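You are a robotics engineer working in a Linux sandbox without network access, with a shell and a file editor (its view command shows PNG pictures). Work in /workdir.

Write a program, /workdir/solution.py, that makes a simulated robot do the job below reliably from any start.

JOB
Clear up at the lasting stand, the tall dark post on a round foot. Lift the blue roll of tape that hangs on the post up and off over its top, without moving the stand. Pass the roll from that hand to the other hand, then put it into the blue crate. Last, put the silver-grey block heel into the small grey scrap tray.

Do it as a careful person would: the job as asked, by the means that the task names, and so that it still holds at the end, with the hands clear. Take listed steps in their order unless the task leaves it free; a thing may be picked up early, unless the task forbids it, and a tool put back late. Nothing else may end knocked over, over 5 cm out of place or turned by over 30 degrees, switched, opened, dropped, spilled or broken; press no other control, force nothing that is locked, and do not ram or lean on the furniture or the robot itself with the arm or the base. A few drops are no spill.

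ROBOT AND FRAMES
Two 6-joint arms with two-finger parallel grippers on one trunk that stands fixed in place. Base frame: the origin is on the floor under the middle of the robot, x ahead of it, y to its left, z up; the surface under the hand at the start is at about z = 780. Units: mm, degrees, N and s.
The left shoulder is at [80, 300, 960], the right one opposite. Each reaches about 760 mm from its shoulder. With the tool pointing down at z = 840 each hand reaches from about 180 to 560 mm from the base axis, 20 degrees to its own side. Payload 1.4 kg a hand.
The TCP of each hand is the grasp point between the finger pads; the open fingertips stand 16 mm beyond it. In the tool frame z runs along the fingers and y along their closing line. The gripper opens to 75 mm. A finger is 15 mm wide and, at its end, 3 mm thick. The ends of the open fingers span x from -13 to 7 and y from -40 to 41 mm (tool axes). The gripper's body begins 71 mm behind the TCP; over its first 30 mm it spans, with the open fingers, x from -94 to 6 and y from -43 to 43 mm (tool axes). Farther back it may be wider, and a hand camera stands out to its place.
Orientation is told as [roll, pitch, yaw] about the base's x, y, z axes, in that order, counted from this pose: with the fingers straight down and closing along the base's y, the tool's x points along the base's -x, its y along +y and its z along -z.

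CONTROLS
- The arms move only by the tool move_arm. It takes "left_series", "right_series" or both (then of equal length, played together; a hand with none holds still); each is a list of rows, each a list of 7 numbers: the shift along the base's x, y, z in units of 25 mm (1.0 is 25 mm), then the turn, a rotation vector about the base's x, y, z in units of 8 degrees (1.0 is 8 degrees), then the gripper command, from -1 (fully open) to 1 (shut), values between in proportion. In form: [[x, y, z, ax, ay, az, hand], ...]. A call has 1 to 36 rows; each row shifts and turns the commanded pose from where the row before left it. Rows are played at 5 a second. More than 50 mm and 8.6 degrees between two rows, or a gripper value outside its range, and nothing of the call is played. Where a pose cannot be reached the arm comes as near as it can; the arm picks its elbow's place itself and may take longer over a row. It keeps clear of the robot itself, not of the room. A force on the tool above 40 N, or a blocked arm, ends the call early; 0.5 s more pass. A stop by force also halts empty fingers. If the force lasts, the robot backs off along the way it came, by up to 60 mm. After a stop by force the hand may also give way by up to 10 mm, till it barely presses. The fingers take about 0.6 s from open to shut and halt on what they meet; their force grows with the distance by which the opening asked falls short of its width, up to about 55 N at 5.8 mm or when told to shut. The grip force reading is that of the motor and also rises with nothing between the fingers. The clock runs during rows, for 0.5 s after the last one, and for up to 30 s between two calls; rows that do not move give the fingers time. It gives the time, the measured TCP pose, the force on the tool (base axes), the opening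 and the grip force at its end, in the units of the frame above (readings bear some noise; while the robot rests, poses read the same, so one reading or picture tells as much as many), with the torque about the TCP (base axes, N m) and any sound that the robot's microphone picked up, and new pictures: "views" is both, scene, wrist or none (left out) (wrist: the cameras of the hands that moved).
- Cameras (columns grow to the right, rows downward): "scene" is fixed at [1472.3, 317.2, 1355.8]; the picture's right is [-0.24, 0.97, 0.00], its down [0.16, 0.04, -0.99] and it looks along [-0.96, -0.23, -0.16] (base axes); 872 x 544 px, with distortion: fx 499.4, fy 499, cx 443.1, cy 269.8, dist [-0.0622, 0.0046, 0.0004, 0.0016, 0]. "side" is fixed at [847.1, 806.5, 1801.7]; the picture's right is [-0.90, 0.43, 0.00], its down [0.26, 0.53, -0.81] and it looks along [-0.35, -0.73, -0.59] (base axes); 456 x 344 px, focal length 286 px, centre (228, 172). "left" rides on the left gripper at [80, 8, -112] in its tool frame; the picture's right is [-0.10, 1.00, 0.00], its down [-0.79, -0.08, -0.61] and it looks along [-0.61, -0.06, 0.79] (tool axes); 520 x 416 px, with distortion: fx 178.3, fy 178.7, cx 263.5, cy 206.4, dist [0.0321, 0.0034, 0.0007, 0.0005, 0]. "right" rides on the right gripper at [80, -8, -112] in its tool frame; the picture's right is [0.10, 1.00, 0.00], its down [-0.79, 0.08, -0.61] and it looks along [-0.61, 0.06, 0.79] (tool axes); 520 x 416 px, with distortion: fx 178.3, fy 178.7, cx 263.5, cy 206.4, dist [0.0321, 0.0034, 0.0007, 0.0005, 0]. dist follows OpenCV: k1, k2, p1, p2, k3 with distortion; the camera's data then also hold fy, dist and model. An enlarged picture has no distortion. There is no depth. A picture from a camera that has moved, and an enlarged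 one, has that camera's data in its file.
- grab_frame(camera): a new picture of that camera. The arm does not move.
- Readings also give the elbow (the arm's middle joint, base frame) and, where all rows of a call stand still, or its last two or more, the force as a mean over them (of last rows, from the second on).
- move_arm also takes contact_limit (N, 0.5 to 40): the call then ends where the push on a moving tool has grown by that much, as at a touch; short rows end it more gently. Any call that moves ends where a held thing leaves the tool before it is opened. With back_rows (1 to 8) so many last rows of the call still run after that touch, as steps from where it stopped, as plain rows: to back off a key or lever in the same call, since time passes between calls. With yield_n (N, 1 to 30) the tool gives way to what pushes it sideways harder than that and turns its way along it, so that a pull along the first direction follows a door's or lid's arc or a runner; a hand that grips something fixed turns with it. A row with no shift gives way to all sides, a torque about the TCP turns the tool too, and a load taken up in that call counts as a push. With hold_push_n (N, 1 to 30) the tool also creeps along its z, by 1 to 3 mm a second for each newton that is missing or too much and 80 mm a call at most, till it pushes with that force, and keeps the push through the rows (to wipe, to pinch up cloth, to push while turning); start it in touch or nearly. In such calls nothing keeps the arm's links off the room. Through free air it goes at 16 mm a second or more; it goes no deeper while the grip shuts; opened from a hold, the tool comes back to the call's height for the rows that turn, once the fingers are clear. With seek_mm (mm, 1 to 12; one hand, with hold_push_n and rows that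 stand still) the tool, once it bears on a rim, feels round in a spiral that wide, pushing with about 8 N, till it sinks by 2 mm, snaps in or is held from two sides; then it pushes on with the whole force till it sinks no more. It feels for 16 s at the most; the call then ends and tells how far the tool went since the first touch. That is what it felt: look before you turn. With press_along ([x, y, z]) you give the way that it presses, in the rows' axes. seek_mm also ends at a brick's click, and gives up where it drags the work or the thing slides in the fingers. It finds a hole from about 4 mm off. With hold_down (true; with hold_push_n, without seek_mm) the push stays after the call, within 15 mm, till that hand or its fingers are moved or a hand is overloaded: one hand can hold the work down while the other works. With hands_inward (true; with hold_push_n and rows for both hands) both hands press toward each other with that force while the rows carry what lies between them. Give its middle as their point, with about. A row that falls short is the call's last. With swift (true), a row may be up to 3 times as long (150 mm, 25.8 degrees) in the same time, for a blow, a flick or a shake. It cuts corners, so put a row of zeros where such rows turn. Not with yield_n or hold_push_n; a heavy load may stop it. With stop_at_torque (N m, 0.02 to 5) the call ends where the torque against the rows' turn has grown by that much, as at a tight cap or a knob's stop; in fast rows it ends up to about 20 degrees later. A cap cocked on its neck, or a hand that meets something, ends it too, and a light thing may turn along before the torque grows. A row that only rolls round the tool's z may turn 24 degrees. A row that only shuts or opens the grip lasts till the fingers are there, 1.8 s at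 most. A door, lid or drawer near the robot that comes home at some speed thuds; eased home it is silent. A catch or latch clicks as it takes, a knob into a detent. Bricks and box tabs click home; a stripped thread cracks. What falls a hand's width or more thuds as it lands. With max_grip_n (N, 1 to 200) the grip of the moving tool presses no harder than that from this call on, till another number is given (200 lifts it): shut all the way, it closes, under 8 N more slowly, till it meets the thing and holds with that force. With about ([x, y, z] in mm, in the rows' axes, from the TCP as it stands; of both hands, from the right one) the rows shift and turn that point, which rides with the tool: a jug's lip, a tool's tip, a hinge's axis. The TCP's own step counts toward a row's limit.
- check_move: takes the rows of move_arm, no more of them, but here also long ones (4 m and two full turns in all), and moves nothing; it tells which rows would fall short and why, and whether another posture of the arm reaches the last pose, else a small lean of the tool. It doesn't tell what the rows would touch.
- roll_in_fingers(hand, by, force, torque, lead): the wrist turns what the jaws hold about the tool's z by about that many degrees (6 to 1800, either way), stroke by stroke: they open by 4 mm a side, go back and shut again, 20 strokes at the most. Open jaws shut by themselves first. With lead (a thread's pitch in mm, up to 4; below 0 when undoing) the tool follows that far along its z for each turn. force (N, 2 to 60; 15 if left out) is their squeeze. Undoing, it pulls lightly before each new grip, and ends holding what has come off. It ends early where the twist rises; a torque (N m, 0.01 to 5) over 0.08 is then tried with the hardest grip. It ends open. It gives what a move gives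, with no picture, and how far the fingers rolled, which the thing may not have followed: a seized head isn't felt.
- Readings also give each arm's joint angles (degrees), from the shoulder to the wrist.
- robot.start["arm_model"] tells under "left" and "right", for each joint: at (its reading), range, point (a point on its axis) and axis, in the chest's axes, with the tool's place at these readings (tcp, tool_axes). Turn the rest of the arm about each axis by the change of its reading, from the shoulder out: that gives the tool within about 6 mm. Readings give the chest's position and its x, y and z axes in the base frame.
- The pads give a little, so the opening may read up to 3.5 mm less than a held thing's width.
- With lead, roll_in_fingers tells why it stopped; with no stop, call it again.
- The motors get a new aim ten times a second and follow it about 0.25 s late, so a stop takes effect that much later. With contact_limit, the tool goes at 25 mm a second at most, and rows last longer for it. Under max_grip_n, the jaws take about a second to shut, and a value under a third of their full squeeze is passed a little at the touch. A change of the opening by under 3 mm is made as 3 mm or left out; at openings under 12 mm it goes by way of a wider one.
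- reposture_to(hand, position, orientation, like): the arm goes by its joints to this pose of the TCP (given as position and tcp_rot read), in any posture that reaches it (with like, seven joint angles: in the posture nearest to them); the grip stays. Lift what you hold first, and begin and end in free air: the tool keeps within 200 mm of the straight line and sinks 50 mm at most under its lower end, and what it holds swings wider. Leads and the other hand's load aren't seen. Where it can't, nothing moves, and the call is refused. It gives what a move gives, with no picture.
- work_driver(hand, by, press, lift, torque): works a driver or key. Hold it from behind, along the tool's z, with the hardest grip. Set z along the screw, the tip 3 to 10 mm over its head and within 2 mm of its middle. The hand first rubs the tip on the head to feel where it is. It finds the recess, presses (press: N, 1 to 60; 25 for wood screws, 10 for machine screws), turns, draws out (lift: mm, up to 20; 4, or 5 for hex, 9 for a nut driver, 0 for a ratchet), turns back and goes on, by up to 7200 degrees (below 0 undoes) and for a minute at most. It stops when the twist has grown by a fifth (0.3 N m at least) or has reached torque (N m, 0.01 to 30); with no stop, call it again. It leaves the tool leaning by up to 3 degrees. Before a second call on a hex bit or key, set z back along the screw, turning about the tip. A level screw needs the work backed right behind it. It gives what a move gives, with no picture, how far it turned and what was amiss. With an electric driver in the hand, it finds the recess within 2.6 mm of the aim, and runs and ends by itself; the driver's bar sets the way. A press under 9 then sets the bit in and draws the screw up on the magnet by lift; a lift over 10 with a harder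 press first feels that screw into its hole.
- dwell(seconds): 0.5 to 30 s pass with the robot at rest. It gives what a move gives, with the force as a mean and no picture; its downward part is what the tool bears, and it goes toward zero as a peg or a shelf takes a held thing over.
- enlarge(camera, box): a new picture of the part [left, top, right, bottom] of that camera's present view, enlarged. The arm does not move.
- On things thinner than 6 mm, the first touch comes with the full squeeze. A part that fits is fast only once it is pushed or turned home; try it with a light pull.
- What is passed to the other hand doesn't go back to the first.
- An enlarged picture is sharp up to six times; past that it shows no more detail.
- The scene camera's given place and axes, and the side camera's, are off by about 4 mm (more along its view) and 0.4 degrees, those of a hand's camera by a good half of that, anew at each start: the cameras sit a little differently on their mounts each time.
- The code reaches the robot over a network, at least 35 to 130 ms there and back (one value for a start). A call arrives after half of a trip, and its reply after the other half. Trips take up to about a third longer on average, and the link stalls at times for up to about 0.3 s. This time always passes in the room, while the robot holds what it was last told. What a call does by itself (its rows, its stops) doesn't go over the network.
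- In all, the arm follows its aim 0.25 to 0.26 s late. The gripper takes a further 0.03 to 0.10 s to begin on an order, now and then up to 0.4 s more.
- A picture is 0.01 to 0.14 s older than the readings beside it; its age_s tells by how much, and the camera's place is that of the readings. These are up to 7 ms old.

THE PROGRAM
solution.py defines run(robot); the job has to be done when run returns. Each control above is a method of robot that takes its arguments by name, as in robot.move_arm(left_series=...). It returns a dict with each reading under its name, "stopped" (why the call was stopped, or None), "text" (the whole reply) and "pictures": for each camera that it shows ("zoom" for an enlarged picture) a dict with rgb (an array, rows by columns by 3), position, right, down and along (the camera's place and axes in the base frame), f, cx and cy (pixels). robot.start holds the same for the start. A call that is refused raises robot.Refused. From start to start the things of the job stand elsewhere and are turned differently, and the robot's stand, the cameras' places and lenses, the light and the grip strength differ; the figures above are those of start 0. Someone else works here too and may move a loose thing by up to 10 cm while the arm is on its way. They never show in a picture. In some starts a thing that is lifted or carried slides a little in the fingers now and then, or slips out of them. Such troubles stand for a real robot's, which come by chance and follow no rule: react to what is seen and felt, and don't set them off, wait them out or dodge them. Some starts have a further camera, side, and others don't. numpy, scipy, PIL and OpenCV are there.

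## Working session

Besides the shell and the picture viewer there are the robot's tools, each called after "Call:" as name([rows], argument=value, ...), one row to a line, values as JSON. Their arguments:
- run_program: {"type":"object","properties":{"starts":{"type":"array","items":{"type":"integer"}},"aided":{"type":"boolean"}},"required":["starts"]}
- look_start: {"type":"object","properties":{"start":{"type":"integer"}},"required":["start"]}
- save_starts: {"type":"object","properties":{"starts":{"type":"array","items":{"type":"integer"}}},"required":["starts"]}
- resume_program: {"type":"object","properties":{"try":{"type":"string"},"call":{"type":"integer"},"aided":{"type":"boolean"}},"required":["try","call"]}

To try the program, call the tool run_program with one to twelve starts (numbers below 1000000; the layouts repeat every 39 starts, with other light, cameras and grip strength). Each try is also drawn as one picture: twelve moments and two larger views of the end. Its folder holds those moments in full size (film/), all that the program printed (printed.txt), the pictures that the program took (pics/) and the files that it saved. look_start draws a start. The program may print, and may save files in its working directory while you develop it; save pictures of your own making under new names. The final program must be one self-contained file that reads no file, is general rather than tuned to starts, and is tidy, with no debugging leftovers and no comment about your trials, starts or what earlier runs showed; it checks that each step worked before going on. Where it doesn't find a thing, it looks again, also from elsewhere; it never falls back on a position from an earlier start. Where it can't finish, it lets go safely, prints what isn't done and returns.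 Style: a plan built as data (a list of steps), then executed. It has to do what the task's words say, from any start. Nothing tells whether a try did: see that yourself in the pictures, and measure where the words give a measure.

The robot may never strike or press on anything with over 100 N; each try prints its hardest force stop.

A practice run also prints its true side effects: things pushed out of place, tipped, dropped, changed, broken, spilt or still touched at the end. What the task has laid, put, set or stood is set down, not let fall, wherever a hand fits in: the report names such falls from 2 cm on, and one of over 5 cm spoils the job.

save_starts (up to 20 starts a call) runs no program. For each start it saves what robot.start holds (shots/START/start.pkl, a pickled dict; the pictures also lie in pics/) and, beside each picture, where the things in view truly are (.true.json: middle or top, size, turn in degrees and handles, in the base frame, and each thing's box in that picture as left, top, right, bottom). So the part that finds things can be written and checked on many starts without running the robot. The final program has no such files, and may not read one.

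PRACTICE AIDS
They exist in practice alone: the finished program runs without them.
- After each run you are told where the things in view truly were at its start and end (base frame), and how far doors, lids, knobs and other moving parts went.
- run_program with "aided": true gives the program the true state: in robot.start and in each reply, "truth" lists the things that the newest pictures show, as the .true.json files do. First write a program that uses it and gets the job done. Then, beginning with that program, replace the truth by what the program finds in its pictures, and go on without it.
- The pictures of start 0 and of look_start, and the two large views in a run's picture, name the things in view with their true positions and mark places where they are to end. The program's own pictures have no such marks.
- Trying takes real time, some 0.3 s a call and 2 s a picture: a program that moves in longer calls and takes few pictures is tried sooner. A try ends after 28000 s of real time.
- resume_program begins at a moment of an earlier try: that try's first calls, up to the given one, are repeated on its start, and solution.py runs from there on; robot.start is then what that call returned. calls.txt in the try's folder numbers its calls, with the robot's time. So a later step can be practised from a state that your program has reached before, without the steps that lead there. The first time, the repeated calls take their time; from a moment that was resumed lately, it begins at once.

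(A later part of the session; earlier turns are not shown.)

Call:
run_program(starts=[453,455,457,459,461,463,465,467,5003,6011,7019,8027])

```text
start 453: the program ran to its end; ended at 234 s after 135 calls; force stops 0; side effects: none; picture: runs/025_start453/film.png
truly, at the start (base frame, mm): masking tape middle [563.0, -441.0, 1235.0], turned -92.0 degrees; last crate middle [640.0, 150.0, 865.0], turned 0.0 degrees; block heel middle [543.0, -336.0, 816.0], turned -32.0 degrees; scrap tray middle [541.0, -108.0, 800.0], turned 174.0 degrees; lasting stand middle [561.0, -445.0, 1015.0], turned -90.0 degrees; insole board offcut middle [499.0, -119.0, 785.0], turned -119.0 degrees; staple carton flap middle [499.0, 445.0, 782.0], turned to 86.0 degrees (shut 0.0, open 88.0); insole board offcut middle [578.0, -128.0, 785.0], turned -137.0 degrees; insole board offcut middle [542.0, -94.0, 785.0], turned -104.0 degrees; air coupler middle [442.0, 571.0, 800.0], turned 99.0 degrees; staple carton middle [555.0, 481.0, 791.0], turned -147.0 degrees; magazine cover middle [545.0, 523.0, 799.0], slid to 0.0 (shut 0.0, open 105.0); stapler trigger middle [586.0, 593.0, 800.0], turned to -0.0 degrees (shut 0.0, open 24.0); stand wing screw middle [586.0, -415.0, 1235.0], turned to 0.4 degrees (shut 0.0, open 180.0); air stapler middle [557.0, 594.0, 801.0], turned 99.0 degrees; stand pin middle [561.0, -445.0, 1268.0], turned to 0.5 degrees (shut 0.0, open 360.0)
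truly, at the end (base frame, mm): masking tape middle [638.0, 132.0, 796.0], turned -16.0 degrees; last crate middle [640.0, 150.0, 865.0], turned 0.0 degrees; block heel middle [543.0, -107.0, 812.0], turned 69.0 degrees; scrap tray middle [541.0, -108.0, 800.0], turned 174.0 degrees; lasting stand middle [561.0, -445.0, 1015.0], turned -90.0 degrees; staple carton flap middle [499.0, 445.0, 782.0], turned to 86.0 degrees (shut 0.0, open 88.0); insole board offcut middle [499.0, -119.0, 785.0], turned -119.0 degrees; stand wing screw middle [586.0, -415.0, 1235.0], turned to 0.3 degrees (shut 0.0, open 180.0); air coupler middle [442.0, 571.0, 800.0], turned 99.0 degrees; insole board offcut middle [542.0, -94.0, 785.0], turned -104.0 degrees; stand pin middle [561.0, -445.0, 1268.0], turned to 0.5 degrees (shut 0.0, open 360.0); staple carton middle [555.0, 481.0, 791.0], turned -147.0 degrees; insole board offcut middle [578.0, -128.0, 785.0], turned -137.0 degrees; magazine cover middle [545.0, 523.0, 799.0], slid to 0.0 (shut 0.0, open 105.0)
truly, parts that move: staple carton flap turns from 0 (shut) to 88 (open) degrees: 86 at the start, 86 to 86 on the way, 86 at the end; magazine cover slides from 0 (shut) to 105 (open) mm: 0 at the start, 0 to 0 on the way, 0 at the end; stapler trigger turns from 0 (shut) to 24 (open) degrees: -0 at the start, -0 to -0 on the way, -0 at the end; stand wing screw turns from 0 (shut) to 180 (open) degrees: 0.4 at the start, 0.3 to 0.4 on the way, 0.3 at the end; stand pin turns from 0 (shut) to 360 (open) degrees: 0.5 at the start, 0.5 to 0.5 on the way, 0.5 at the end; safety foot slides from 0 (shut) to 5 (open) mm: -0 at the start, -0 to -0 on the way, -0 at the end
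Done: the roll is in the crate and the heel in the tray.

start 455: the program ran to its end; ended at 235 s after 135 calls; force stops 0; side effects: none; picture: runs/025_start455/film.png
truly, at the start (base frame, mm): masking tape middle [563.0, -291.0, 1235.0], turned -92.0 degrees; last crate middle [640.0, 300.0, 865.0], turned 0.0 degrees; block heel middle [543.0, -186.0, 816.0], turned -32.0 degrees; scrap tray middle [580.0, -33.0, 800.0], turned 30.0 degrees; lasting stand middle [561.0, -295.0, 1015.0], turned -90.0 degrees; insole board offcut middle [538.0, -39.0, 785.0], turned 79.0 degrees; insole board offcut middle [587.0, -45.0, 785.0], turned 112.0 degrees; sponge middle [600.0, -560.0, 796.0]; staple carton flap middle [499.0, 595.0, 782.0], turned to 86.0 degrees (shut 0.0, open 88.0); insole board offcut middle [607.0, 1.0, 785.0], turned 97.0 degrees; cement brush middle [460.0, -660.0, 788.0], turned 86.0 degrees; stand wing screw middle [586.0, -265.0, 1235.0], turned to 0.4 degrees (shut 0.0, open 180.0); staple strip middle [548.0, 617.0, 784.0], turned -147.0 degrees; stand pin middle [561.0, -295.0, 1268.0], turned to 0.5 degrees (shut 0.0, open 360.0); staple strip middle [536.0, 630.0, 784.0], turned -147.0 degrees; staple carton middle [555.0, 631.0, 791.0], turned -147.0 degrees
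truly, at the end (base frame, mm): masking tape middle [644.0, 347.0, 796.0], turned 29.0 degrees; last crate middle [640.0, 300.0, 865.0], turned 0.0 degrees; block heel middle [564.0, -34.0, 811.0], turned -21.0 degrees; scrap tray middle [580.0, -33.0, 800.0], turned 30.0 degrees; lasting stand middle [561.0, -295.0, 1015.0], turned -90.0 degrees; stand wing screw middle [586.0, -265.0, 1235.0], turned to 0.2 degrees (shut 0.0, open 180.0); stand pin middle [561.0, -295.0, 1268.0], turned to 0.5 degrees (shut 0.0, open 360.0); insole board offcut middle [538.0, -39.0, 785.0], turned 79.0 degrees; staple carton flap middle [499.0, 595.0, 782.0], turned to 86.0 degrees (shut 0.0, open 88.0); insole board offcut middle [587.0, -45.0, 785.0], turned 112.0 degrees; sponge middle [600.0, -560.0, 796.0]
truly, parts that move: staple carton flap turns from 0 (shut) to 88 (open) degrees: 86 at the start, 86 to 86 on the way, 86 at the end; stand wing screw turns from 0 (shut) to 180 (open) degrees: 0.4 at the start, 0.2 to 0.4 on the way, 0.2 at the end; stand pin turns from 0 (shut) to 360 (open) degrees: 0.5 at the start, 0.5 to 0.5 on the way, 0.5 at the end; magazine cover slides from 0 (shut) to 105 (open) mm: 0 at the start, 0 to 0 on the way, 0 at the end; stapler trigger turns from 0 (shut) to 24 (open) degrees: -0 at the start, -0 to -0 on the way, -0 at the end
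Done: the roll is in the crate and the heel in the tray.

start 457: the program ran to its end; ended at 242 s after 138 calls; force stops 0; side effects: none; picture: runs/025_start457/film.png
truly, at the start (base frame, mm): masking tape middle [613.0, -341.0, 1235.0], turned -92.0 degrees; last crate middle [690.0, 250.0, 865.0], turned 0.0 degrees; block heel middle [593.0, -236.0, 816.0], turned -32.0 degrees; scrap tray middle [574.0, -23.0, 800.0], turned 16.0 degrees; lasting stand middle [611.0, -345.0, 1015.0], turned -90.0 degrees; insole board offcut middle [532.0, -19.0, 785.0], turned 65.0 degrees; insole board offcut middle [578.0, -36.0, 785.0], turned 98.0 degrees; staple carton flap middle [549.0, 545.0, 782.0], turned to 86.0 degrees (shut 0.0, open 88.0); insole board offcut middle [608.0, 4.0, 785.0], turned 83.0 degrees; sponge middle [650.0, -610.0, 796.0]; stand wing screw middle [636.0, -315.0, 1235.0], turned to 0.4 degrees (shut 0.0, open 180.0); staple carton middle [605.0, 581.0, 791.0], turned -147.0 degrees; air coupler middle [492.0, 671.0, 800.0], turned 99.0 degrees; stand pin middle [611.0, -345.0, 1268.0], turned to 0.5 degrees (shut 0.0, open 360.0); magazine cover middle [595.0, 623.0, 799.0], slid to 0.0 (shut 0.0, open 105.0); cement brush middle [510.0, -710.0, 788.0], turned 86.0 degrees
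truly, at the end (base frame, mm): masking tape middle [700.0, 253.0, 796.0], turned -31.0 degrees; last crate middle [690.0, 250.0, 865.0], turned 0.0 degrees; block heel middle [575.0, -17.0, 811.0], turned 61.0 degrees; scrap tray middle [574.0, -23.0, 800.0], turned 16.0 degrees; lasting stand middle [611.0, -345.0, 1015.0], turned -90.0 degrees; stand wing screw middle [636.0, -315.0, 1235.0], turned to 0.4 degrees (shut 0.0, open 180.0); stand pin middle [611.0, -345.0, 1268.0], turned to 0.5 degrees (shut 0.0, open 360.0); staple carton flap middle [549.0, 545.0, 782.0], turned to 86.0 degrees (shut 0.0, open 88.0); insole board offcut middle [532.0, -19.0, 785.0], turned 65.0 degrees; insole board offcut middle [578.0, -36.0, 785.0], turned 98.0 degrees; staple strip middle [586.0, 580.0, 784.0], turned -147.0 degrees
truly, parts that move: staple carton flap turns from 0 (shut) to 88 (open) degrees: 86 at the start, 86 to 86 on the way, 86 at the end; stand wing screw turns from 0 (shut) to 180 (open) degrees: 0.4 at the start, 0.4 to 0.4 on the way, 0.4 at the end; stand pin turns from 0 (shut) to 360 (open) degrees: 0.5 at the start, 0.5 to 0.5 on the way, 0.5 at the end; magazine cover slides from 0 (shut) to 105 (open) mm: 0 at the start, 0 to 0 on the way, 0 at the end; safety foot slides from 0 (shut) to 5 (open) mm: -0 at the start, -0 to -0 on the way, -0 at the end
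Done: the roll is in the crate and the heel in the tray.

start 459: the program ran to its end; ended at 242 s after 139 calls; force stops 0; side effects: none; picture: runs/025_start459/film.png
truly, at the start (base frame, mm): masking tape middle [513.0, -341.0, 1235.0], turned -92.0 degrees; last crate middle [590.0, 250.0, 865.0], turned 0.0 degrees; block heel middle [493.0, -236.0, 816.0], turned -32.0 degrees; scrap tray middle [417.0, 19.0, 800.0], turned 167.0 degrees; lasting stand middle [511.0, -345.0, 1015.0], turned -90.0 degrees; staple carton flap middle [449.0, 545.0, 782.0], turned to 86.0 degrees (shut 0.0, open 88.0); insole board offcut middle [420.0, 33.0, 785.0], turned -111.0 degrees; staple carton middle [505.0, 581.0, 791.0], turned -147.0 degrees; insole board offcut middle [452.0, -5.0, 785.0], turned -144.0 degrees; insole board offcut middle [374.0, 12.0, 785.0], turned -126.0 degrees; magazine cover middle [495.0, 623.0, 799.0], slid to 0.0 (shut 0.0, open 105.0); air coupler middle [392.0, 671.0, 800.0], turned 99.0 degrees; stapler trigger middle [536.0, 693.0, 800.0], turned to -0.0 degrees (shut 0.0, open 24.0); sponge middle [550.0, -610.0, 796.0]; two-strap shoe last middle [720.0, 650.0, 832.0], turned 77.0 degrees; stand wing screw middle [536.0, -315.0, 1235.0], turned to 0.4 degrees (shut 0.0, open 180.0)
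truly, at the end (base frame, mm): masking tape middle [620.0, 233.0, 796.0], turned -6.0 degrees; last crate middle [590.0, 250.0, 865.0], turned 0.0 degrees; block heel middle [417.0, 19.0, 812.0], turned 87.0 degrees; scrap tray middle [417.0, 19.0, 800.0], turned 167.0 degrees; lasting stand middle [511.0, -345.0, 1015.0], turned -90.0 degrees; stand wing screw middle [536.0, -315.0, 1235.0], turned to 0.3 degrees (shut 0.0, open 180.0); stand pin middle [511.0, -345.0, 1268.0], turned to 0.5 degrees (shut 0.0, open 360.0); staple carton flap middle [449.0, 545.0, 782.0], turned to 86.0 degrees (shut 0.0, open 88.0); insole board offcut middle [420.0, 33.0, 785.0], turned -111.0 degrees; insole board offcut middle [374.0, 13.0, 785.0], turned -126.0 degrees; staple strip middle [498.0, 567.0, 784.0], turned -147.0 degrees; staple strip middle [486.0, 580.0, 784.0], turned -147.0 degrees; insole board offcut middle [452.0, -5.0, 785.0], turned -144.0 degrees; staple carton middle [505.0, 581.0, 791.0], turned -147.0 degrees; magazine cover middle [495.0, 623.0, 799.0], slid to 0.0 (shut 0.0, open 105.0); air coupler middle [392.0, 671.0, 800.0], turned 99.0 degrees
truly, parts that move: staple carton flap turns from 0 (shut) to 88 (open) degrees: 86 at the start, 86 to 86 on the way, 86 at the end; magazine cover slides from 0 (shut) to 105 (open) mm: 0 at the start, 0 to 0 on the way, 0 at the end; stapler trigger turns from 0 (shut) to 24 (open) degrees: -0 at the start, -0 to -0 on the way, -0 at the end; stand wing screw turns from 0 (shut) to 180 (open) degrees: 0.4 at the start, 0.3 to 0.4 on the way, 0.3 at the end; stand pin turns from 0 (shut) to 360 (open) degrees: 0.5 at the start, 0.5 to 0.5 on the way, 0.5 at the end
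Done: the roll is in the crate and the heel in the tray.

start 461: the program ran to its end; ended at 259 s after 145 calls; force stops 0; side effects: none; picture: runs/025_start461/film.png
truly, at the start (base frame, mm): masking tape middle [513.0, -341.0, 1235.0], turned -92.0 degrees; last crate middle [590.0, 250.0, 865.0], turned 0.0 degrees; block heel middle [493.0, -236.0, 816.0], turned -32.0 degrees; scrap tray middle [459.0, -10.0, 800.0], turned -46.0 degrees; lasting stand middle [511.0, -345.0, 1015.0], turned -90.0 degrees; insole board offcut middle [443.0, 29.0, 785.0], turned 3.0 degrees; staple carton middle [505.0, 581.0, 791.0], turned -147.0 degrees; insole board offcut middle [449.0, -20.0, 785.0], turned 36.0 degrees; insole board offcut middle [499.0, -28.0, 785.0], turned 21.0 degrees; sponge middle [550.0, -610.0, 796.0]; two-strap shoe last middle [720.0, 650.0, 832.0], turned 77.0 degrees; stand wing screw middle [536.0, -315.0, 1235.0], turned to 0.4 degrees (shut 0.0, open 180.0); air stapler middle [507.0, 694.0, 801.0], turned 99.0 degrees; stand pin middle [511.0, -345.0, 1268.0], turned to 0.5 degrees (shut 0.0, open 360.0); cement brush middle [410.0, -710.0, 788.0], turned 86.0 degrees; two-strap shoe last middle [801.0, 632.0, 832.0], turned 60.0 degrees
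truly, at the end (base frame, mm): masking tape middle [614.0, 264.0, 796.0], turned 33.0 degrees; last crate middle [590.0, 250.0, 865.0], turned 0.0 degrees; block heel middle [464.0, -1.0, 811.0], turned 52.0 degrees; scrap tray middle [459.0, -10.0, 800.0], turned -46.0 degrees; lasting stand middle [511.0, -345.0, 1015.0], turned -90.0 degrees; stand wing screw middle [536.0, -315.0, 1235.0], turned to 0.4 degrees (shut 0.0, open 180.0); stand pin middle [511.0, -345.0, 1268.0], turned to 0.5 degrees (shut 0.0, open 360.0); staple carton flap middle [449.0, 545.0, 782.0], turned to 86.0 degrees (shut 0.0, open 88.0); insole board offcut middle [443.0, 29.0, 785.0], turned 3.0 degrees; insole board offcut middle [449.0, -20.0, 785.0], turned 36.0 degrees; staple strip middle [498.0, 567.0, 784.0], turned -147.0 degrees; insole board offcut middle [499.0, -28.0, 785.0], turned 21.0 degrees; staple strip middle [486.0, 580.0, 784.0], turned -147.0 degrees; staple carton middle [505.0, 581.0, 791.0], turned -147.0 degrees; magazine cover middle [495.0, 623.0, 799.0], slid to 0.0 (shut 0.0, open 105.0); air coupler middle [392.0, 671.0, 800.0], turned 99.0 degrees
truly, parts that move: stand wing screw turns from 0 (shut) to 180 (open) degrees: 0.4 at the start, 0.4 to 0.4 on the way, 0.4 at the end; stand pin turns from 0 (shut) to 360 (open) degrees: 0.5 at the start, 0.5 to 0.5 on the way, 0.5 at the end; staple carton flap turns from 0 (shut) to 88 (open) degrees: 86 at the start, 86 to 86 on the way, 86 at the end; magazine cover slides from 0 (shut) to 105 (open) mm: 0 at the start, 0 to 0 on the way, 0 at the end
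put the heel into the tray: the heel isn't where it was
Done: the roll is in the crate and the heel in the tray.

start 463: the program ran to its end; ended at 308 s after 163 calls; force stops 0; side effects: heel tipped; picture: runs/025_start463/film.png
truly, at the start (base frame, mm): masking tape middle [563.0, -391.0, 1235.0], turned -92.0 degrees; last crate middle [640.0, 200.0, 865.0], turned 0.0 degrees; block heel middle [543.0, -286.0, 816.0], turned -32.0 degrees; scrap tray middle [542.0, -106.0, 800.0], turned -105.0 degrees; lasting stand middle [561.0, -395.0, 1015.0], turned -90.0 degrees; insole board offcut middle [528.0, -102.0, 785.0], turned -23.0 degrees; staple carton flap middle [499.0, 495.0, 782.0], turned to 86.0 degrees (shut 0.0, open 88.0); insole board offcut middle [568.0, -72.0, 785.0], turned -56.0 degrees; staple strip middle [536.0, 530.0, 784.0], turned -147.0 degrees; staple carton middle [555.0, 531.0, 791.0], turned -147.0 degrees; air coupler middle [442.0, 621.0, 800.0], turned 99.0 degrees; magazine cover middle [545.0, 573.0, 799.0], slid to 0.0 (shut 0.0, open 105.0); stand wing screw middle [586.0, -365.0, 1235.0], turned to 0.4 degrees (shut 0.0, open 180.0); sponge middle [600.0, -660.0, 796.0]; stand pin middle [561.0, -395.0, 1268.0], turned to 0.5 degrees (shut 0.0, open 360.0)
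truly, at the end (base frame, mm): masking tape middle [641.0, 180.0, 796.0], turned -32.0 degrees; last crate middle [640.0, 200.0, 865.0], turned 0.0 degrees; block heel middle [549.0, -103.0, 810.0], turned 9.0 degrees; scrap tray middle [540.0, -104.0, 800.0], turned -106.0 degrees; lasting stand middle [561.0, -395.0, 1015.0], turned -90.0 degrees; stand wing screw middle [586.0, -365.0, 1235.0], turned to 0.3 degrees (shut 0.0, open 180.0); insole board offcut middle [545.0, -148.0, 785.0], turned -39.0 degrees; staple carton flap middle [499.0, 495.0, 782.0], turned to 86.0 degrees (shut 0.0, open 88.0); stand pin middle [561.0, -395.0, 1268.0], turned to 0.5 degrees (shut 0.0, open 360.0); insole board offcut middle [528.0, -101.0, 785.0], turned -25.0 degrees; insole board offcut middle [567.0, -71.0, 785.0], turned -57.0 degrees; staple carton middle [555.0, 531.0, 791.0], turned -147.0 degrees; air coupler middle [442.0, 621.0, 800.0], turned 99.0 degrees; magazine cover middle [545.0, 573.0, 799.0], slid to 0.0 (shut 0.0, open 105.0)
truly, parts that move: staple carton flap turns from 0 (shut) to 88 (open) degrees: 86 at the start, 86 to 86 on the way, 86 at the end; magazine cover slides from 0 (shut) to 105 (open) mm: 0 at the start, 0 to 0 on the way, 0 at the end; stand wing screw turns from 0 (shut) to 180 (open) degrees: 0.4 at the start, 0.3 to 0.4 on the way, 0.3 at the end; stand pin turns from 0 (shut) to 360 (open) degrees: 0.5 at the start, 0.5 to 0.5 on the way, 0.5 at the end; stapler trigger turns from 0 (shut) to 24 (open) degrees: -0 at the start, -0 to -0 on the way, -0 at the end
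put the heel into the tray: the heel has left the right hand
Done: the roll is in the crate and the heel in the tray.

start 465: the program ran to its end; ended at 251 s after 145 calls; force stops 0; side effects: none; picture: runs/025_start465/film.png
truly, at the start (base frame, mm): masking tape middle [613.0, -341.0, 1235.0], turned -92.0 degrees; last crate middle [690.0, 250.0, 865.0], turned 0.0 degrees; block heel middle [593.0, -236.0, 816.0], turned -32.0 degrees; scrap tray middle [578.0, -80.0, 800.0], turned -52.0 degrees; lasting stand middle [611.0, -345.0, 1015.0], turned -90.0 degrees; insole board offcut middle [567.0, -89.0, 785.0], turned 30.0 degrees; insole board offcut middle [616.0, -102.0, 785.0], turned 15.0 degrees; insole board offcut middle [566.0, -39.0, 785.0], turned -3.0 degrees; staple carton flap middle [549.0, 545.0, 782.0], turned to 86.0 degrees (shut 0.0, open 88.0); staple strip middle [598.0, 567.0, 784.0], turned -147.0 degrees; staple strip middle [586.0, 580.0, 784.0], turned -147.0 degrees; sponge middle [650.0, -610.0, 796.0]; stand wing screw middle [636.0, -315.0, 1235.0], turned to 0.4 degrees (shut 0.0, open 180.0); staple carton middle [605.0, 581.0, 791.0], turned -147.0 degrees; air coupler middle [492.0, 671.0, 800.0], turned 99.0 degrees; stand pin middle [611.0, -345.0, 1268.0], turned to 0.5 degrees (shut 0.0, open 360.0)
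truly, at the end (base frame, mm): masking tape middle [690.0, 255.0, 796.0], turned 29.0 degrees; last crate middle [690.0, 250.0, 865.0], turned 0.0 degrees; block heel middle [585.0, -74.0, 811.0], turned 29.0 degrees; scrap tray middle [578.0, -80.0, 800.0], turned -52.0 degrees; lasting stand middle [611.0, -345.0, 1015.0], turned -90.0 degrees; stand wing screw middle [636.0, -315.0, 1235.0], turned to 0.3 degrees (shut 0.0, open 180.0); stand pin middle [611.0, -345.0, 1268.0], turned to 0.5 degrees (shut 0.0, open 360.0); insole board offcut middle [567.0, -89.0, 785.0], turned 30.0 degrees; staple carton flap middle [549.0, 545.0, 782.0], turned to 86.0 degrees (shut 0.0, open 88.0); insole board offcut middle [616.0, -102.0, 785.0], turned 15.0 degrees; insole board offcut middle [566.0, -39.0, 785.0], turned -3.0 degrees
truly, parts that move: staple carton flap turns from 0 (shut) to 88 (open) degrees: 86 at the start, 86 to 86 on the way, 86 at the end; stand wing screw turns from 0 (shut) to 180 (open) degrees: 0.4 at the start, 0.3 to 0.4 on the way, 0.3 at the end; stand pin turns from 0 (shut) to 360 (open) degrees: 0.5 at the start, 0.5 to 0.5 on the way, 0.5 at the end; magazine cover slides from 0 (shut) to 105 (open) mm: 0 at the start, 0 to 0 on the way, 0 at the end
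put the roll into the crate: the left arm can't reach
Done: the roll is in the crate and the heel in the tray.

start 467: the program ran to its end; ended at 231 s after 134 calls; force stops 0; side effects: none; picture: runs/025_start467/film.png
truly, at the start (base frame, mm): masking tape middle [513.0, -341.0, 1235.0], turned -92.0 degrees; last crate middle [590.0, 250.0, 865.0], turned 0.0 degrees; block heel middle [493.0, -236.0, 816.0], turned -32.0 degrees; scrap tray middle [395.0, -2.0, 800.0], turned -94.0 degrees; lasting stand middle [511.0, -345.0, 1015.0], turned -90.0 degrees; staple carton flap middle [449.0, 545.0, 782.0], turned to 86.0 degrees (shut 0.0, open 88.0); insole board offcut middle [413.0, 36.0, 785.0], turned -45.0 degrees; insole board offcut middle [408.0, -43.0, 785.0], turned -27.0 degrees; staple carton middle [505.0, 581.0, 791.0], turned -147.0 degrees; insole board offcut middle [381.0, -1.0, 785.0], turned -12.0 degrees; magazine cover middle [495.0, 623.0, 799.0], slid to 0.0 (shut 0.0, open 105.0); air coupler middle [392.0, 671.0, 800.0], turned 99.0 degrees; sponge middle [550.0, -610.0, 796.0]; stapler trigger middle [536.0, 693.0, 800.0], turned to -0.0 degrees (shut 0.0, open 24.0); two-strap shoe last middle [720.0, 650.0, 832.0], turned 77.0 degrees; stand wing screw middle [536.0, -315.0, 1235.0], turned to 0.4 degrees (shut 0.0, open 180.0)
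truly, at the end (base frame, mm): masking tape middle [585.0, 228.0, 796.0], turned 3.0 degrees; last crate middle [590.0, 250.0, 865.0], turned 0.0 degrees; block heel middle [400.0, 1.0, 811.0], turned -93.0 degrees; scrap tray middle [395.0, -2.0, 800.0], turned -94.0 degrees; lasting stand middle [511.0, -345.0, 1015.0], turned -90.0 degrees; stand wing screw middle [536.0, -315.0, 1235.0], turned to 0.3 degrees (shut 0.0, open 180.0); stand pin middle [511.0, -345.0, 1268.0], turned to 0.5 degrees (shut 0.0, open 360.0); insole board offcut middle [413.0, 36.0, 785.0], turned -45.0 degrees; insole board offcut middle [408.0, -43.0, 785.0], turned -27.0 degrees; staple carton flap middle [449.0, 545.0, 782.0], turned to 86.0 degrees (shut 0.0, open 88.0); insole board offcut middle [381.0, -1.0, 785.0], turned -12.0 degrees; staple strip middle [498.0, 567.0, 784.0], turned -147.0 degrees; staple strip middle [486.0, 580.0, 784.0], turned -147.0 degrees; staple carton middle [505.0, 581.0, 791.0], turned -147.0 degrees; magazine cover middle [495.0, 623.0, 799.0], slid to 0.0 (shut 0.0, open 105.0); air coupler middle [392.0, 671.0, 800.0], turned 99.0 degrees
truly, parts that move: staple carton flap turns from 0 (shut) to 88 (open) degrees: 86 at the start, 86 to 86 on the way, 86 at the end; magazine cover slides from 0 (shut) to 105 (open) mm: 0 at the start, 0 to 0 on the way, 0 at the end; stapler trigger turns from 0 (shut) to 24 (open) degrees: -0 at the start, -0 to -0 on the way, -0 at the end; stand wing screw turns from 0 (shut) to 180 (open) degrees: 0.4 at the start, 0.3 to 0.4 on the way, 0.3 at the end; stand pin turns from 0 (shut) to 360 (open) degrees: 0.5 at the start, 0.5 to 0.5 on the way, 0.5 at the end
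Done: the roll is in the crate and the heel in the tray.

start 5003: the program ran to its end; ended at 247 s after 135 calls; force stops 0; side effects: none; picture: runs/025_start5003/film.png
truly, at the start (base frame, mm): masking tape middle [563.0, -241.0, 1235.0], turned -92.0 degrees; last crate middle [640.0, 350.0, 865.0], turned 0.0 degrees; block heel middle [543.0, -136.0, 816.0], turned -32.0 degrees; scrap tray middle [584.0, 79.0, 800.0], turned -21.0 degrees; lasting stand middle [561.0, -245.0, 1015.0], turned -90.0 degrees; sponge middle [600.0, -510.0, 796.0]; insole board offcut middle [553.0, 108.0, 785.0], turned 28.0 degrees; cement brush middle [460.0, -610.0, 788.0], turned 86.0 degrees; insole board offcut middle [579.0, 66.0, 785.0], turned 61.0 degrees; cement pot middle [590.0, -630.0, 808.0], turned -90.0 degrees; stand wing screw middle [586.0, -215.0, 1235.0], turned to 0.4 degrees (shut 0.0, open 180.0); staple carton flap middle [499.0, 645.0, 782.0], turned to 86.0 degrees (shut 0.0, open 88.0); stand pin middle [561.0, -245.0, 1268.0], turned to 0.5 degrees (shut 0.0, open 360.0)
truly, at the end (base frame, mm): masking tape middle [671.0, 322.0, 796.0], turned -12.0 degrees; last crate middle [640.0, 350.0, 865.0], turned 0.0 degrees; block heel middle [588.0, 80.0, 812.0], turned 58.0 degrees; scrap tray middle [584.0, 79.0, 800.0], turned -21.0 degrees; lasting stand middle [561.0, -245.0, 1015.0], turned -90.0 degrees; stand pin middle [561.0, -245.0, 1268.0], turned to 0.5 degrees (shut 0.0, open 360.0); stand wing screw middle [586.0, -215.0, 1235.0], turned to 0.4 degrees (shut 0.0, open 180.0); insole board offcut middle [553.0, 108.0, 785.0], turned 28.0 degrees; insole board offcut middle [579.0, 66.0, 785.0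], turned 61.0 degrees; sponge middle [600.0, -510.0, 796.0]; cement brush middle [460.0, -610.0, 788.0], turned 86.0 degrees; insole board offcut middle [627.0, 80.0, 785.0], turned 46.0 degrees; staple carton flap middle [499.0, 645.0, 782.0], turned to 86.0 degrees (shut 0.0, open 88.0)
truly, parts that move: stand wing screw turns from 0 (shut) to 180 (open) degrees: 0.4 at the start, 0.3 to 0.4 on the way, 0.4 at the end; staple carton flap turns from 0 (shut) to 88 (open) degrees: 86 at the start, 86 to 86 on the way, 86 at the end; stand pin turns from 0 (shut) to 360 (open) degrees: 0.5 at the start, 0.5 to 0.5 on the way, 0.5 at the end; magazine cover slides from 0 (shut) to 105 (open) mm: 0 at the start, 0 to 0 on the way, 0 at the end
Done: the roll is in the crate and the heel in the tray.

start 6011: the program ran to its end; ended at 247 s after 138 calls; force stops 0; side effects: none; picture: runs/025_start6011/film.png
truly, at the start (base frame, mm): masking tape middle [563.0, -341.0, 1235.0], turned -92.0 degrees; last crate middle [640.0, 250.0, 865.0], turned 0.0 degrees; block heel middle [543.0, -236.0, 816.0], turned -32.0 degrees; scrap tray middle [586.0, -73.0, 800.0], turned -17.0 degrees; lasting stand middle [561.0, -345.0, 1015.0], turned -90.0 degrees; insole board offcut middle [582.0, -86.0, 785.0], turned 65.0 degrees; insole board offcut middle [553.0, -46.0, 785.0], turned 32.0 degrees; staple carton flap middle [499.0, 545.0, 782.0], turned to 86.0 degrees (shut 0.0, open 88.0); staple strip middle [548.0, 567.0, 784.0], turned -147.0 degrees; staple strip middle [536.0, 580.0, 784.0], turned -147.0 degrees; sponge middle [600.0, -610.0, 796.0]; staple carton middle [555.0, 581.0, 791.0], turned -147.0 degrees; stand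 wing screw middle [586.0, -315.0, 1235.0], turned to 0.4 degrees (shut 0.0, open 180.0); air coupler middle [442.0, 671.0, 800.0], turned 99.0 degrees; magazine cover middle [545.0, 623.0, 799.0], slid to 0.0 (shut 0.0, open 105.0); stand pin middle [561.0, -345.0, 1268.0], turned to 0.5 degrees (shut 0.0, open 360.0)
truly, at the end (base frame, mm): masking tape middle [641.0, 229.0, 796.0], turned -8.0 degrees; last crate middle [640.0, 250.0, 865.0], turned 0.0 degrees; block heel middle [590.0, -70.0, 812.0], turned 40.0 degrees; scrap tray middle [586.0, -73.0, 800.0], turned -17.0 degrees; lasting stand middle [561.0, -345.0, 1015.0], turned -90.0 degrees; stand wing screw middle [586.0, -315.0, 1235.0], turned to 0.3 degrees (shut 0.0, open 180.0); stand pin middle [561.0, -345.0, 1268.0], turned to 0.5 degrees (shut 0.0, open 360.0); staple carton flap middle [499.0, 545.0, 782.0], turned to 86.0 degrees (shut 0.0, open 88.0); insole board offcut middle [582.0, -86.0, 785.0], turned 65.0 degrees; insole board offcut middle [553.0, -46.0, 785.0], turned 32.0 degrees; staple strip middle [548.0, 567.0, 784.0], turned -147.0 degrees; staple strip middle [536.0, 580.0, 784.0], turned -147.0 degrees; staple carton middle [555.0, 581.0, 791.0], turned -147.0 degrees
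truly, parts that move: staple carton flap turns from 0 (shut) to 88 (open) degrees: 86 at the start, 86 to 86 on the way, 86 at the end; stand wing screw turns from 0 (shut) to 180 (open) degrees: 0.4 at the start, 0.3 to 0.4 on the way, 0.3 at the end; magazine cover slides from 0 (shut) to 105 (open) mm: 0 at the start, 0 to 0 on the way, 0 at the end; stand pin turns from 0 (shut) to 360 (open) degrees: 0.5 at the start, 0.5 to 0.5 on the way, 0.5 at the end
Done: the roll is in the crate and the heel in the tray.

start 7019: the program ran to its end; ended at 249 s after 143 calls; force stops 0; side effects: none; picture: runs/025_start7019/film.png
truly, at the start (base frame, mm): masking tape middle [513.0, -341.0, 1235.0], turned -92.0 degrees; last crate middle [590.0, 250.0, 865.0], turned 0.0 degrees; block heel middle [493.0, -236.0, 816.0], turned -32.0 degrees; scrap tray middle [395.0, -2.0, 800.0], turned -94.0 degrees; lasting stand middle [511.0, -345.0, 1015.0], turned -90.0 degrees; staple carton flap middle [449.0, 545.0, 782.0], turned to 86.0 degrees (shut 0.0, open 88.0); insole board offcut middle [413.0, 36.0, 785.0], turned -45.0 degrees; staple carton middle [505.0, 581.0, 791.0], turned -147.0 degrees; insole board offcut middle [381.0, -1.0, 785.0], turned -12.0 degrees; magazine cover middle [495.0, 623.0, 799.0], slid to 0.0 (shut 0.0, open 105.0); air coupler middle [392.0, 671.0, 800.0], turned 99.0 degrees; safety foot middle [612.0, 672.0, 796.0], slid to -0.0 (shut 0.0, open 5.0); sponge middle [550.0, -610.0, 796.0]; stapler trigger middle [536.0, 693.0, 800.0], turned to -0.0 degrees (shut 0.0, open 24.0); two-strap shoe last middle [720.0, 650.0, 832.0], turned 77.0 degrees; stand wing screw middle [536.0, -315.0, 1235.0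], turned to 0.4 degrees (shut 0.0, open 180.0)
truly, at the end (base frame, mm): masking tape middle [623.0, 254.0, 796.0], turned 48.0 degrees; last crate middle [590.0, 250.0, 865.0], turned 0.0 degrees; block heel middle [399.0, 0.0, 812.0], turned -3.0 degrees; scrap tray middle [395.0, -2.0, 800.0], turned -94.0 degrees; lasting stand middle [511.0, -345.0, 1015.0], turned -90.0 degrees; stand wing screw middle [536.0, -315.0, 1235.0], turned to 0.4 degrees (shut 0.0, open 180.0); stand pin middle [511.0, -345.0, 1268.0], turned to 0.5 degrees (shut 0.0, open 360.0); insole board offcut middle [408.0, -43.0, 785.0], turned -27.0 degrees; insole board offcut middle [413.0, 36.0, 785.0], turned -45.0 degrees; staple carton flap middle [449.0, 545.0, 782.0], turned to 86.0 degrees (shut 0.0, open 88.0); insole board offcut middle [381.0, -1.0, 785.0], turned -12.0 degrees; staple strip middle [498.0, 567.0, 784.0], turned -147.0 degrees; staple strip middle [486.0, 580.0, 784.0], turned -147.0 degrees; staple carton middle [505.0, 581.0, 791.0], turned -147.0 degrees; magazine cover middle [495.0, 623.0, 799.0], slid to 0.0 (shut 0.0, open 105.0); air coupler middle [392.0, 671.0, 800.0], turned 99.0 degrees
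truly, parts that move: staple carton flap turns from 0 (shut) to 88 (open) degrees: 86 at the start, 86 to 86 on the way, 86 at the end; magazine cover slides from 0 (shut) to 105 (open) mm: 0 at the start, 0 to 0 on the way, 0 at the end; safety foot slides from 0 (shut) to 5 (open) mm: -0 at the start, -0 to -0 on the way, -0 at the end; stapler trigger turns from 0 (shut) to 24 (open) degrees: -0 at the start, -0 to -0 on the way, -0 at the end; stand wing screw turns from 0 (shut) to 180 (open) degrees: 0.4 at the start, 0.4 to 0.4 on the way, 0.4 at the end; stand pin turns from 0 (shut) to 360 (open) degrees: 0.5 at the start, 0.5 to 0.5 on the way, 0.5 at the end
put the heel into the tray: the heel isn't where it was
Done: the roll is in the crate and the heel in the tray.

start 8027: the program ran to its end; ended at 238 s after 136 calls; force stops 0; side effects: none; picture: runs/025_start8027/film.png
truly, at the start (base frame, mm): masking tape middle [513.0, -341.0, 1235.0], turned -92.0 degrees; last crate middle [590.0, 250.0, 865.0], turned 0.0 degrees; block heel middle [493.0, -236.0, 816.0], turned -32.0 degrees; scrap tray middle [459.0, -10.0, 800.0], turned -46.0 degrees; lasting stand middle [511.0, -345.0, 1015.0], turned -90.0 degrees; insole board offcut middle [443.0, 29.0, 785.0], turned 3.0 degrees; staple carton middle [505.0, 581.0, 791.0], turned -147.0 degrees; insole board offcut middle [449.0, -20.0, 785.0], turned 36.0 degrees; magazine cover middle [495.0, 623.0, 799.0], slid to 0.0 (shut 0.0, open 105.0); air coupler middle [392.0, 671.0, 800.0], turned 99.0 degrees; sponge middle [550.0, -610.0, 796.0]; stapler trigger middle [536.0, 693.0, 800.0], turned to -0.0 degrees (shut 0.0, open 24.0); two-strap shoe last middle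 [720.0, 650.0, 832.0], turned 77.0 degrees; stand wing screw middle [536.0, -315.0, 1235.0], turned to 0.4 degrees (shut 0.0, open 180.0); air stapler middle [507.0, 694.0, 801.0], turned 99.0 degrees; stand pin middle [511.0, -345.0, 1268.0], turned to 0.5 degrees (shut 0.0, open 360.0)
truly, at the end (base frame, mm): masking tape middle [617.0, 257.0, 796.0], turned 25.0 degrees; last crate middle [590.0, 250.0, 865.0], turned 0.0 degrees; block heel middle [466.0, 0.0, 811.0], turned 50.0 degrees; scrap tray middle [459.0, -10.0, 800.0], turned -46.0 degrees; lasting stand middle [511.0, -345.0, 1015.0], turned -90.0 degrees; stand wing screw middle [536.0, -315.0, 1235.0], turned to 0.3 degrees (shut 0.0, open 180.0); stand pin middle [511.0, -345.0, 1268.0], turned to 0.5 degrees (shut 0.0, open 360.0); staple carton flap middle [449.0, 545.0, 782.0], turned to 86.0 degrees (shut 0.0, open 88.0); insole board offcut middle [443.0, 29.0, 785.0], turned 3.0 degrees; insole board offcut middle [449.0, -20.0, 785.0], turned 36.0 degrees; staple strip middle [498.0, 567.0, 784.0], turned -147.0 degrees; insole board offcut middle [499.0, -28.0, 785.0], turned 21.0 degrees; staple strip middle [486.0, 580.0, 784.0], turned -147.0 degrees; staple carton middle [505.0, 581.0, 791.0], turned -147.0 degrees; magazine cover middle [495.0, 623.0, 799.0], slid to 0.0 (shut 0.0, open 105.0); air coupler middle [392.0, 671.0, 800.0], turned 99.0 degrees
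truly, parts that move: magazine cover slides from 0 (shut) to 105 (open) mm: 0 at the start, 0 to 0 on the way, 0 at the end; stapler trigger turns from 0 (shut) to 24 (open) degrees: -0 at the start, -0 to -0 on the way, -0 at the end; stand wing screw turns from 0 (shut) to 180 (open) degrees: 0.4 at the start, 0.3 to 0.4 on the way, 0.3 at the end; stand pin turns from 0 (shut) to 360 (open) degrees: 0.5 at the start, 0.5 to 0.5 on the way, 0.5 at the end; staple carton flap turns from 0 (shut) to 88 (open) degrees: 86 at the start, 86 to 86 on the way, 86 at the end
Done: the roll is in the crate and the heel in the tray.
```

View /workdir/runs/025_start463/film.png

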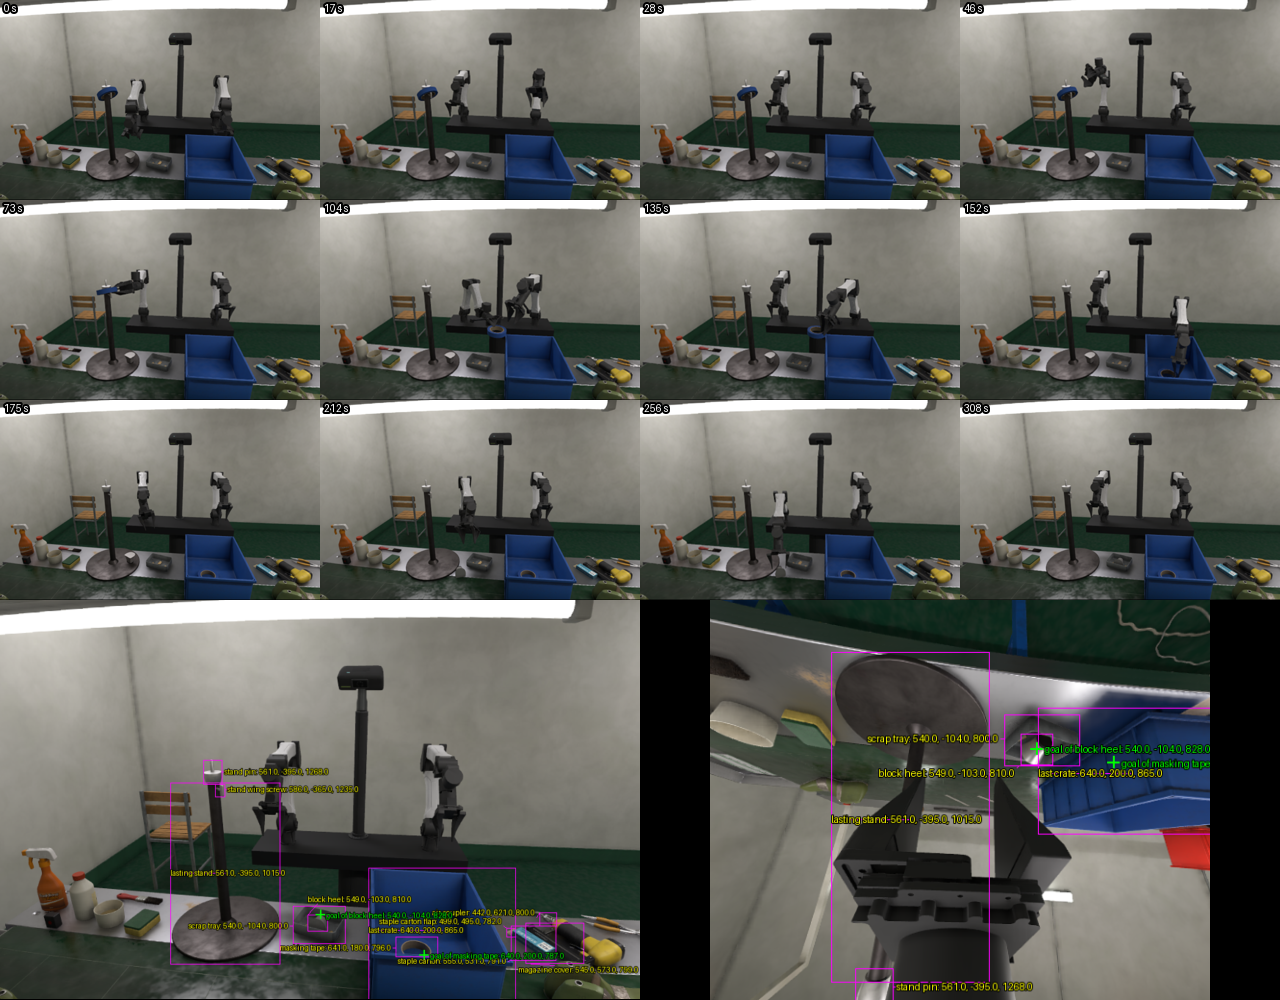

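```bash
cd /workdir/runs/025_start463; ls; ls pics | grep png | tail -32 | tr '\n' ' '; sed -n 108,165p calls.txt | cut -c1-110 | awk '{printf "%s | ", substr($0,1,40)} END {print ""}'; sed -n 72,100p ../025_start465/calls.txt | cut -c1-150
```

```text
calls.txt
film
film.png
pics
printed.txt
solution.py
088_zoom.png 089_zoom.png 090_zoom.png 093_zoom.png 094_scene.png 110_zoom.png 111_scene.png 113_scene.png 114_zoom.png 116_zoom.png 117_scene.png 118_zoom.png 120_zoom.png 124_zoom.png 128_zoom.png 134_zoom.png 136_zoom.png 137_zoom.png 145_scene.png 146_zoom.png 147_zoom.png 148_zoom.png 151_zoom.png 155_zoom.png 159_zoom.png 165_zoom.png 167_zoom.png 168_zoom.png 171_zoom.png 172_zoom.png 189_zoom.png 190_zoom.png 108 193.6 s move_arm | 109 195.0 s move_arm | 110 196.3 s move_arm | 111 198.1 s move_arm | 112 198.1 s enlarge | 113 200.2 s move_arm | 114 200.3 s enlarge | 115 200.4 s enlarge | 116 203.6 s move_arm | 117 205.2 s dwell | 118 206.1 s move_arm | 119 207.1 s move_arm | 120 209.4 s move_arm | 121 211.8 s move_arm | 122 211.8 s grab_frame | 123 220.2 s enlarge | 124 222.7 s enlarge | 125 225.4 s enlarge | 126 231.1 s move_arm | 127 231.1 s enlarge | 128 241.5 s move_arm | 129 245.4 s move_arm | 130 245.4 s enlarge | 131 249.7 s move_arm | 132 251.0 s move_arm | 133 252.4 s move_arm | 134 252.4 s enlarge | 135 256.5 s move_arm | 136 257.8 s move_arm | 137 259.2 s move_arm | 138 260.9 s move_arm | 139 261.0 s enlarge | 140 265.6 s move_arm | 141 265.6 s enlarge | 142 268.6 s enlarge | 143 276.8 s move_arm | 144 276.9 s enlarge | 145 279.8 s enlarge | 146 282.0 s move_arm | 147 283.7 s move_arm | 148 285.3 s move_arm | 149 286.2 s move_arm | 150 287.2 s move_arm | 151 288.1 s move_arm | 152 289.1 s move_arm | 153 290.0 s move_arm | 154 290.9 s move_arm | 155 291.9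 s move_arm | 156 292.8 s move_arm | 157 294.6 s move_arm | 158 295.9 s move_arm | 159 297.7 s move_arm | 160 299.2 s move_arm | 161 299.3 s enlarge | 162 302.3 s enlarge | 163 308.2 s move_arm | 
72 138.0 s enlarge
73 146.8 s move_arm
74 147.5 s move_arm
75 147.6 s enlarge
76 149.1 s grab_frame
77 150.2 s move_arm
78 151.2 s move_arm
79 151.2 s enlarge
80 157.4 s move_arm
81 157.4 s enlarge
82 157.6 s grab_frame
83 159.1 s move_arm
84 160.8 s move_arm
85 162.4 s move_arm
86 163.3 s move_arm
87 164.3 s move_arm
88 165.3 s move_arm
89 166.3 s move_arm
90 167.2 s move_arm
91 168.2 s move_arm
92 169.2 s move_arm
93 170.1 s move_arm
94 171.1 s move_arm
95 172.1 s move_arm
96 173.8 s move_arm
97 175.2 s move_arm
98 176.8 s move_arm
99 178.5 s move_arm
100 178.6 s enlarge
```

```bash
cd /workdir/runs/025_start463/pics; python3 - <<'E'
import cv2,numpy as np
n=[134,136,137,147,151,155,165,167,171,189]
ims=[cv2.resize(cv2.imread('%03d_zoom.png'%k),(360,288)) for k in n]
for im,k in zip(ims,n): cv2.putText(im,str(k),(4,16),0,.6,(0,255,0),2)
cv2.imwrite('/workdir/v/a.png',np.vstack([np.hstack(ims[:5]),np.hstack(ims[5:])]))
E
cd /workdir; grep -l "left the right hand\|left the left hand" runs/0*/printed.txt | while read f; do d=$(dirname $f); echo $d $(grep -c SABOT $d/log.txt 2>/dev/null) $(grep -h "left the" $f | cut -c1-70 | tr '\n' ';'); done; ls runs | wc -l
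```

```text
runs/012_start20 0 put the heel into the tray: the heel has left the right hand;
runs/012_start28 0 put the heel into the tray: the heel has left the right hand;
runs/014_start21 1 put the heel into the tray: the heel has left the right hand;
runs/014_start23 1 put the heel into the tray: the heel has left the right hand;
runs/014_start26 1 put the heel into the tray: the heel has left the right hand;
runs/015_start29 1 put the heel into the tray: the heel has left the right hand;
runs/015_start30 1 put the heel into the tray: the heel has left the right hand;
runs/015_start31 1 put the heel into the tray: the heel has left the right hand;
runs/017_start21 3 put the roll into the crate: the roll has left the left hand;
runs/017_start29 3 lift the roll off the post: the roll has left the right hand;put the roll into the crate: the roll has left the left hand;
runs/017_start33 3 put the roll into the crate: the roll has left the left hand;
runs/017_start36 3 pass the roll to the other hand: the roll has left the right hand;
runs/018_start33 3 put the roll into the crate: the roll has left the left hand;
runs/018_start37 3 put the roll into the crate: the roll has left the left hand;put the roll into the crate: the roll has left the left hand;
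runs/018_start38 3 put the roll into the crate: the roll has left the left hand;
runs/025_start463 put the heel into the tray: the heel has left the right hand;
105
```

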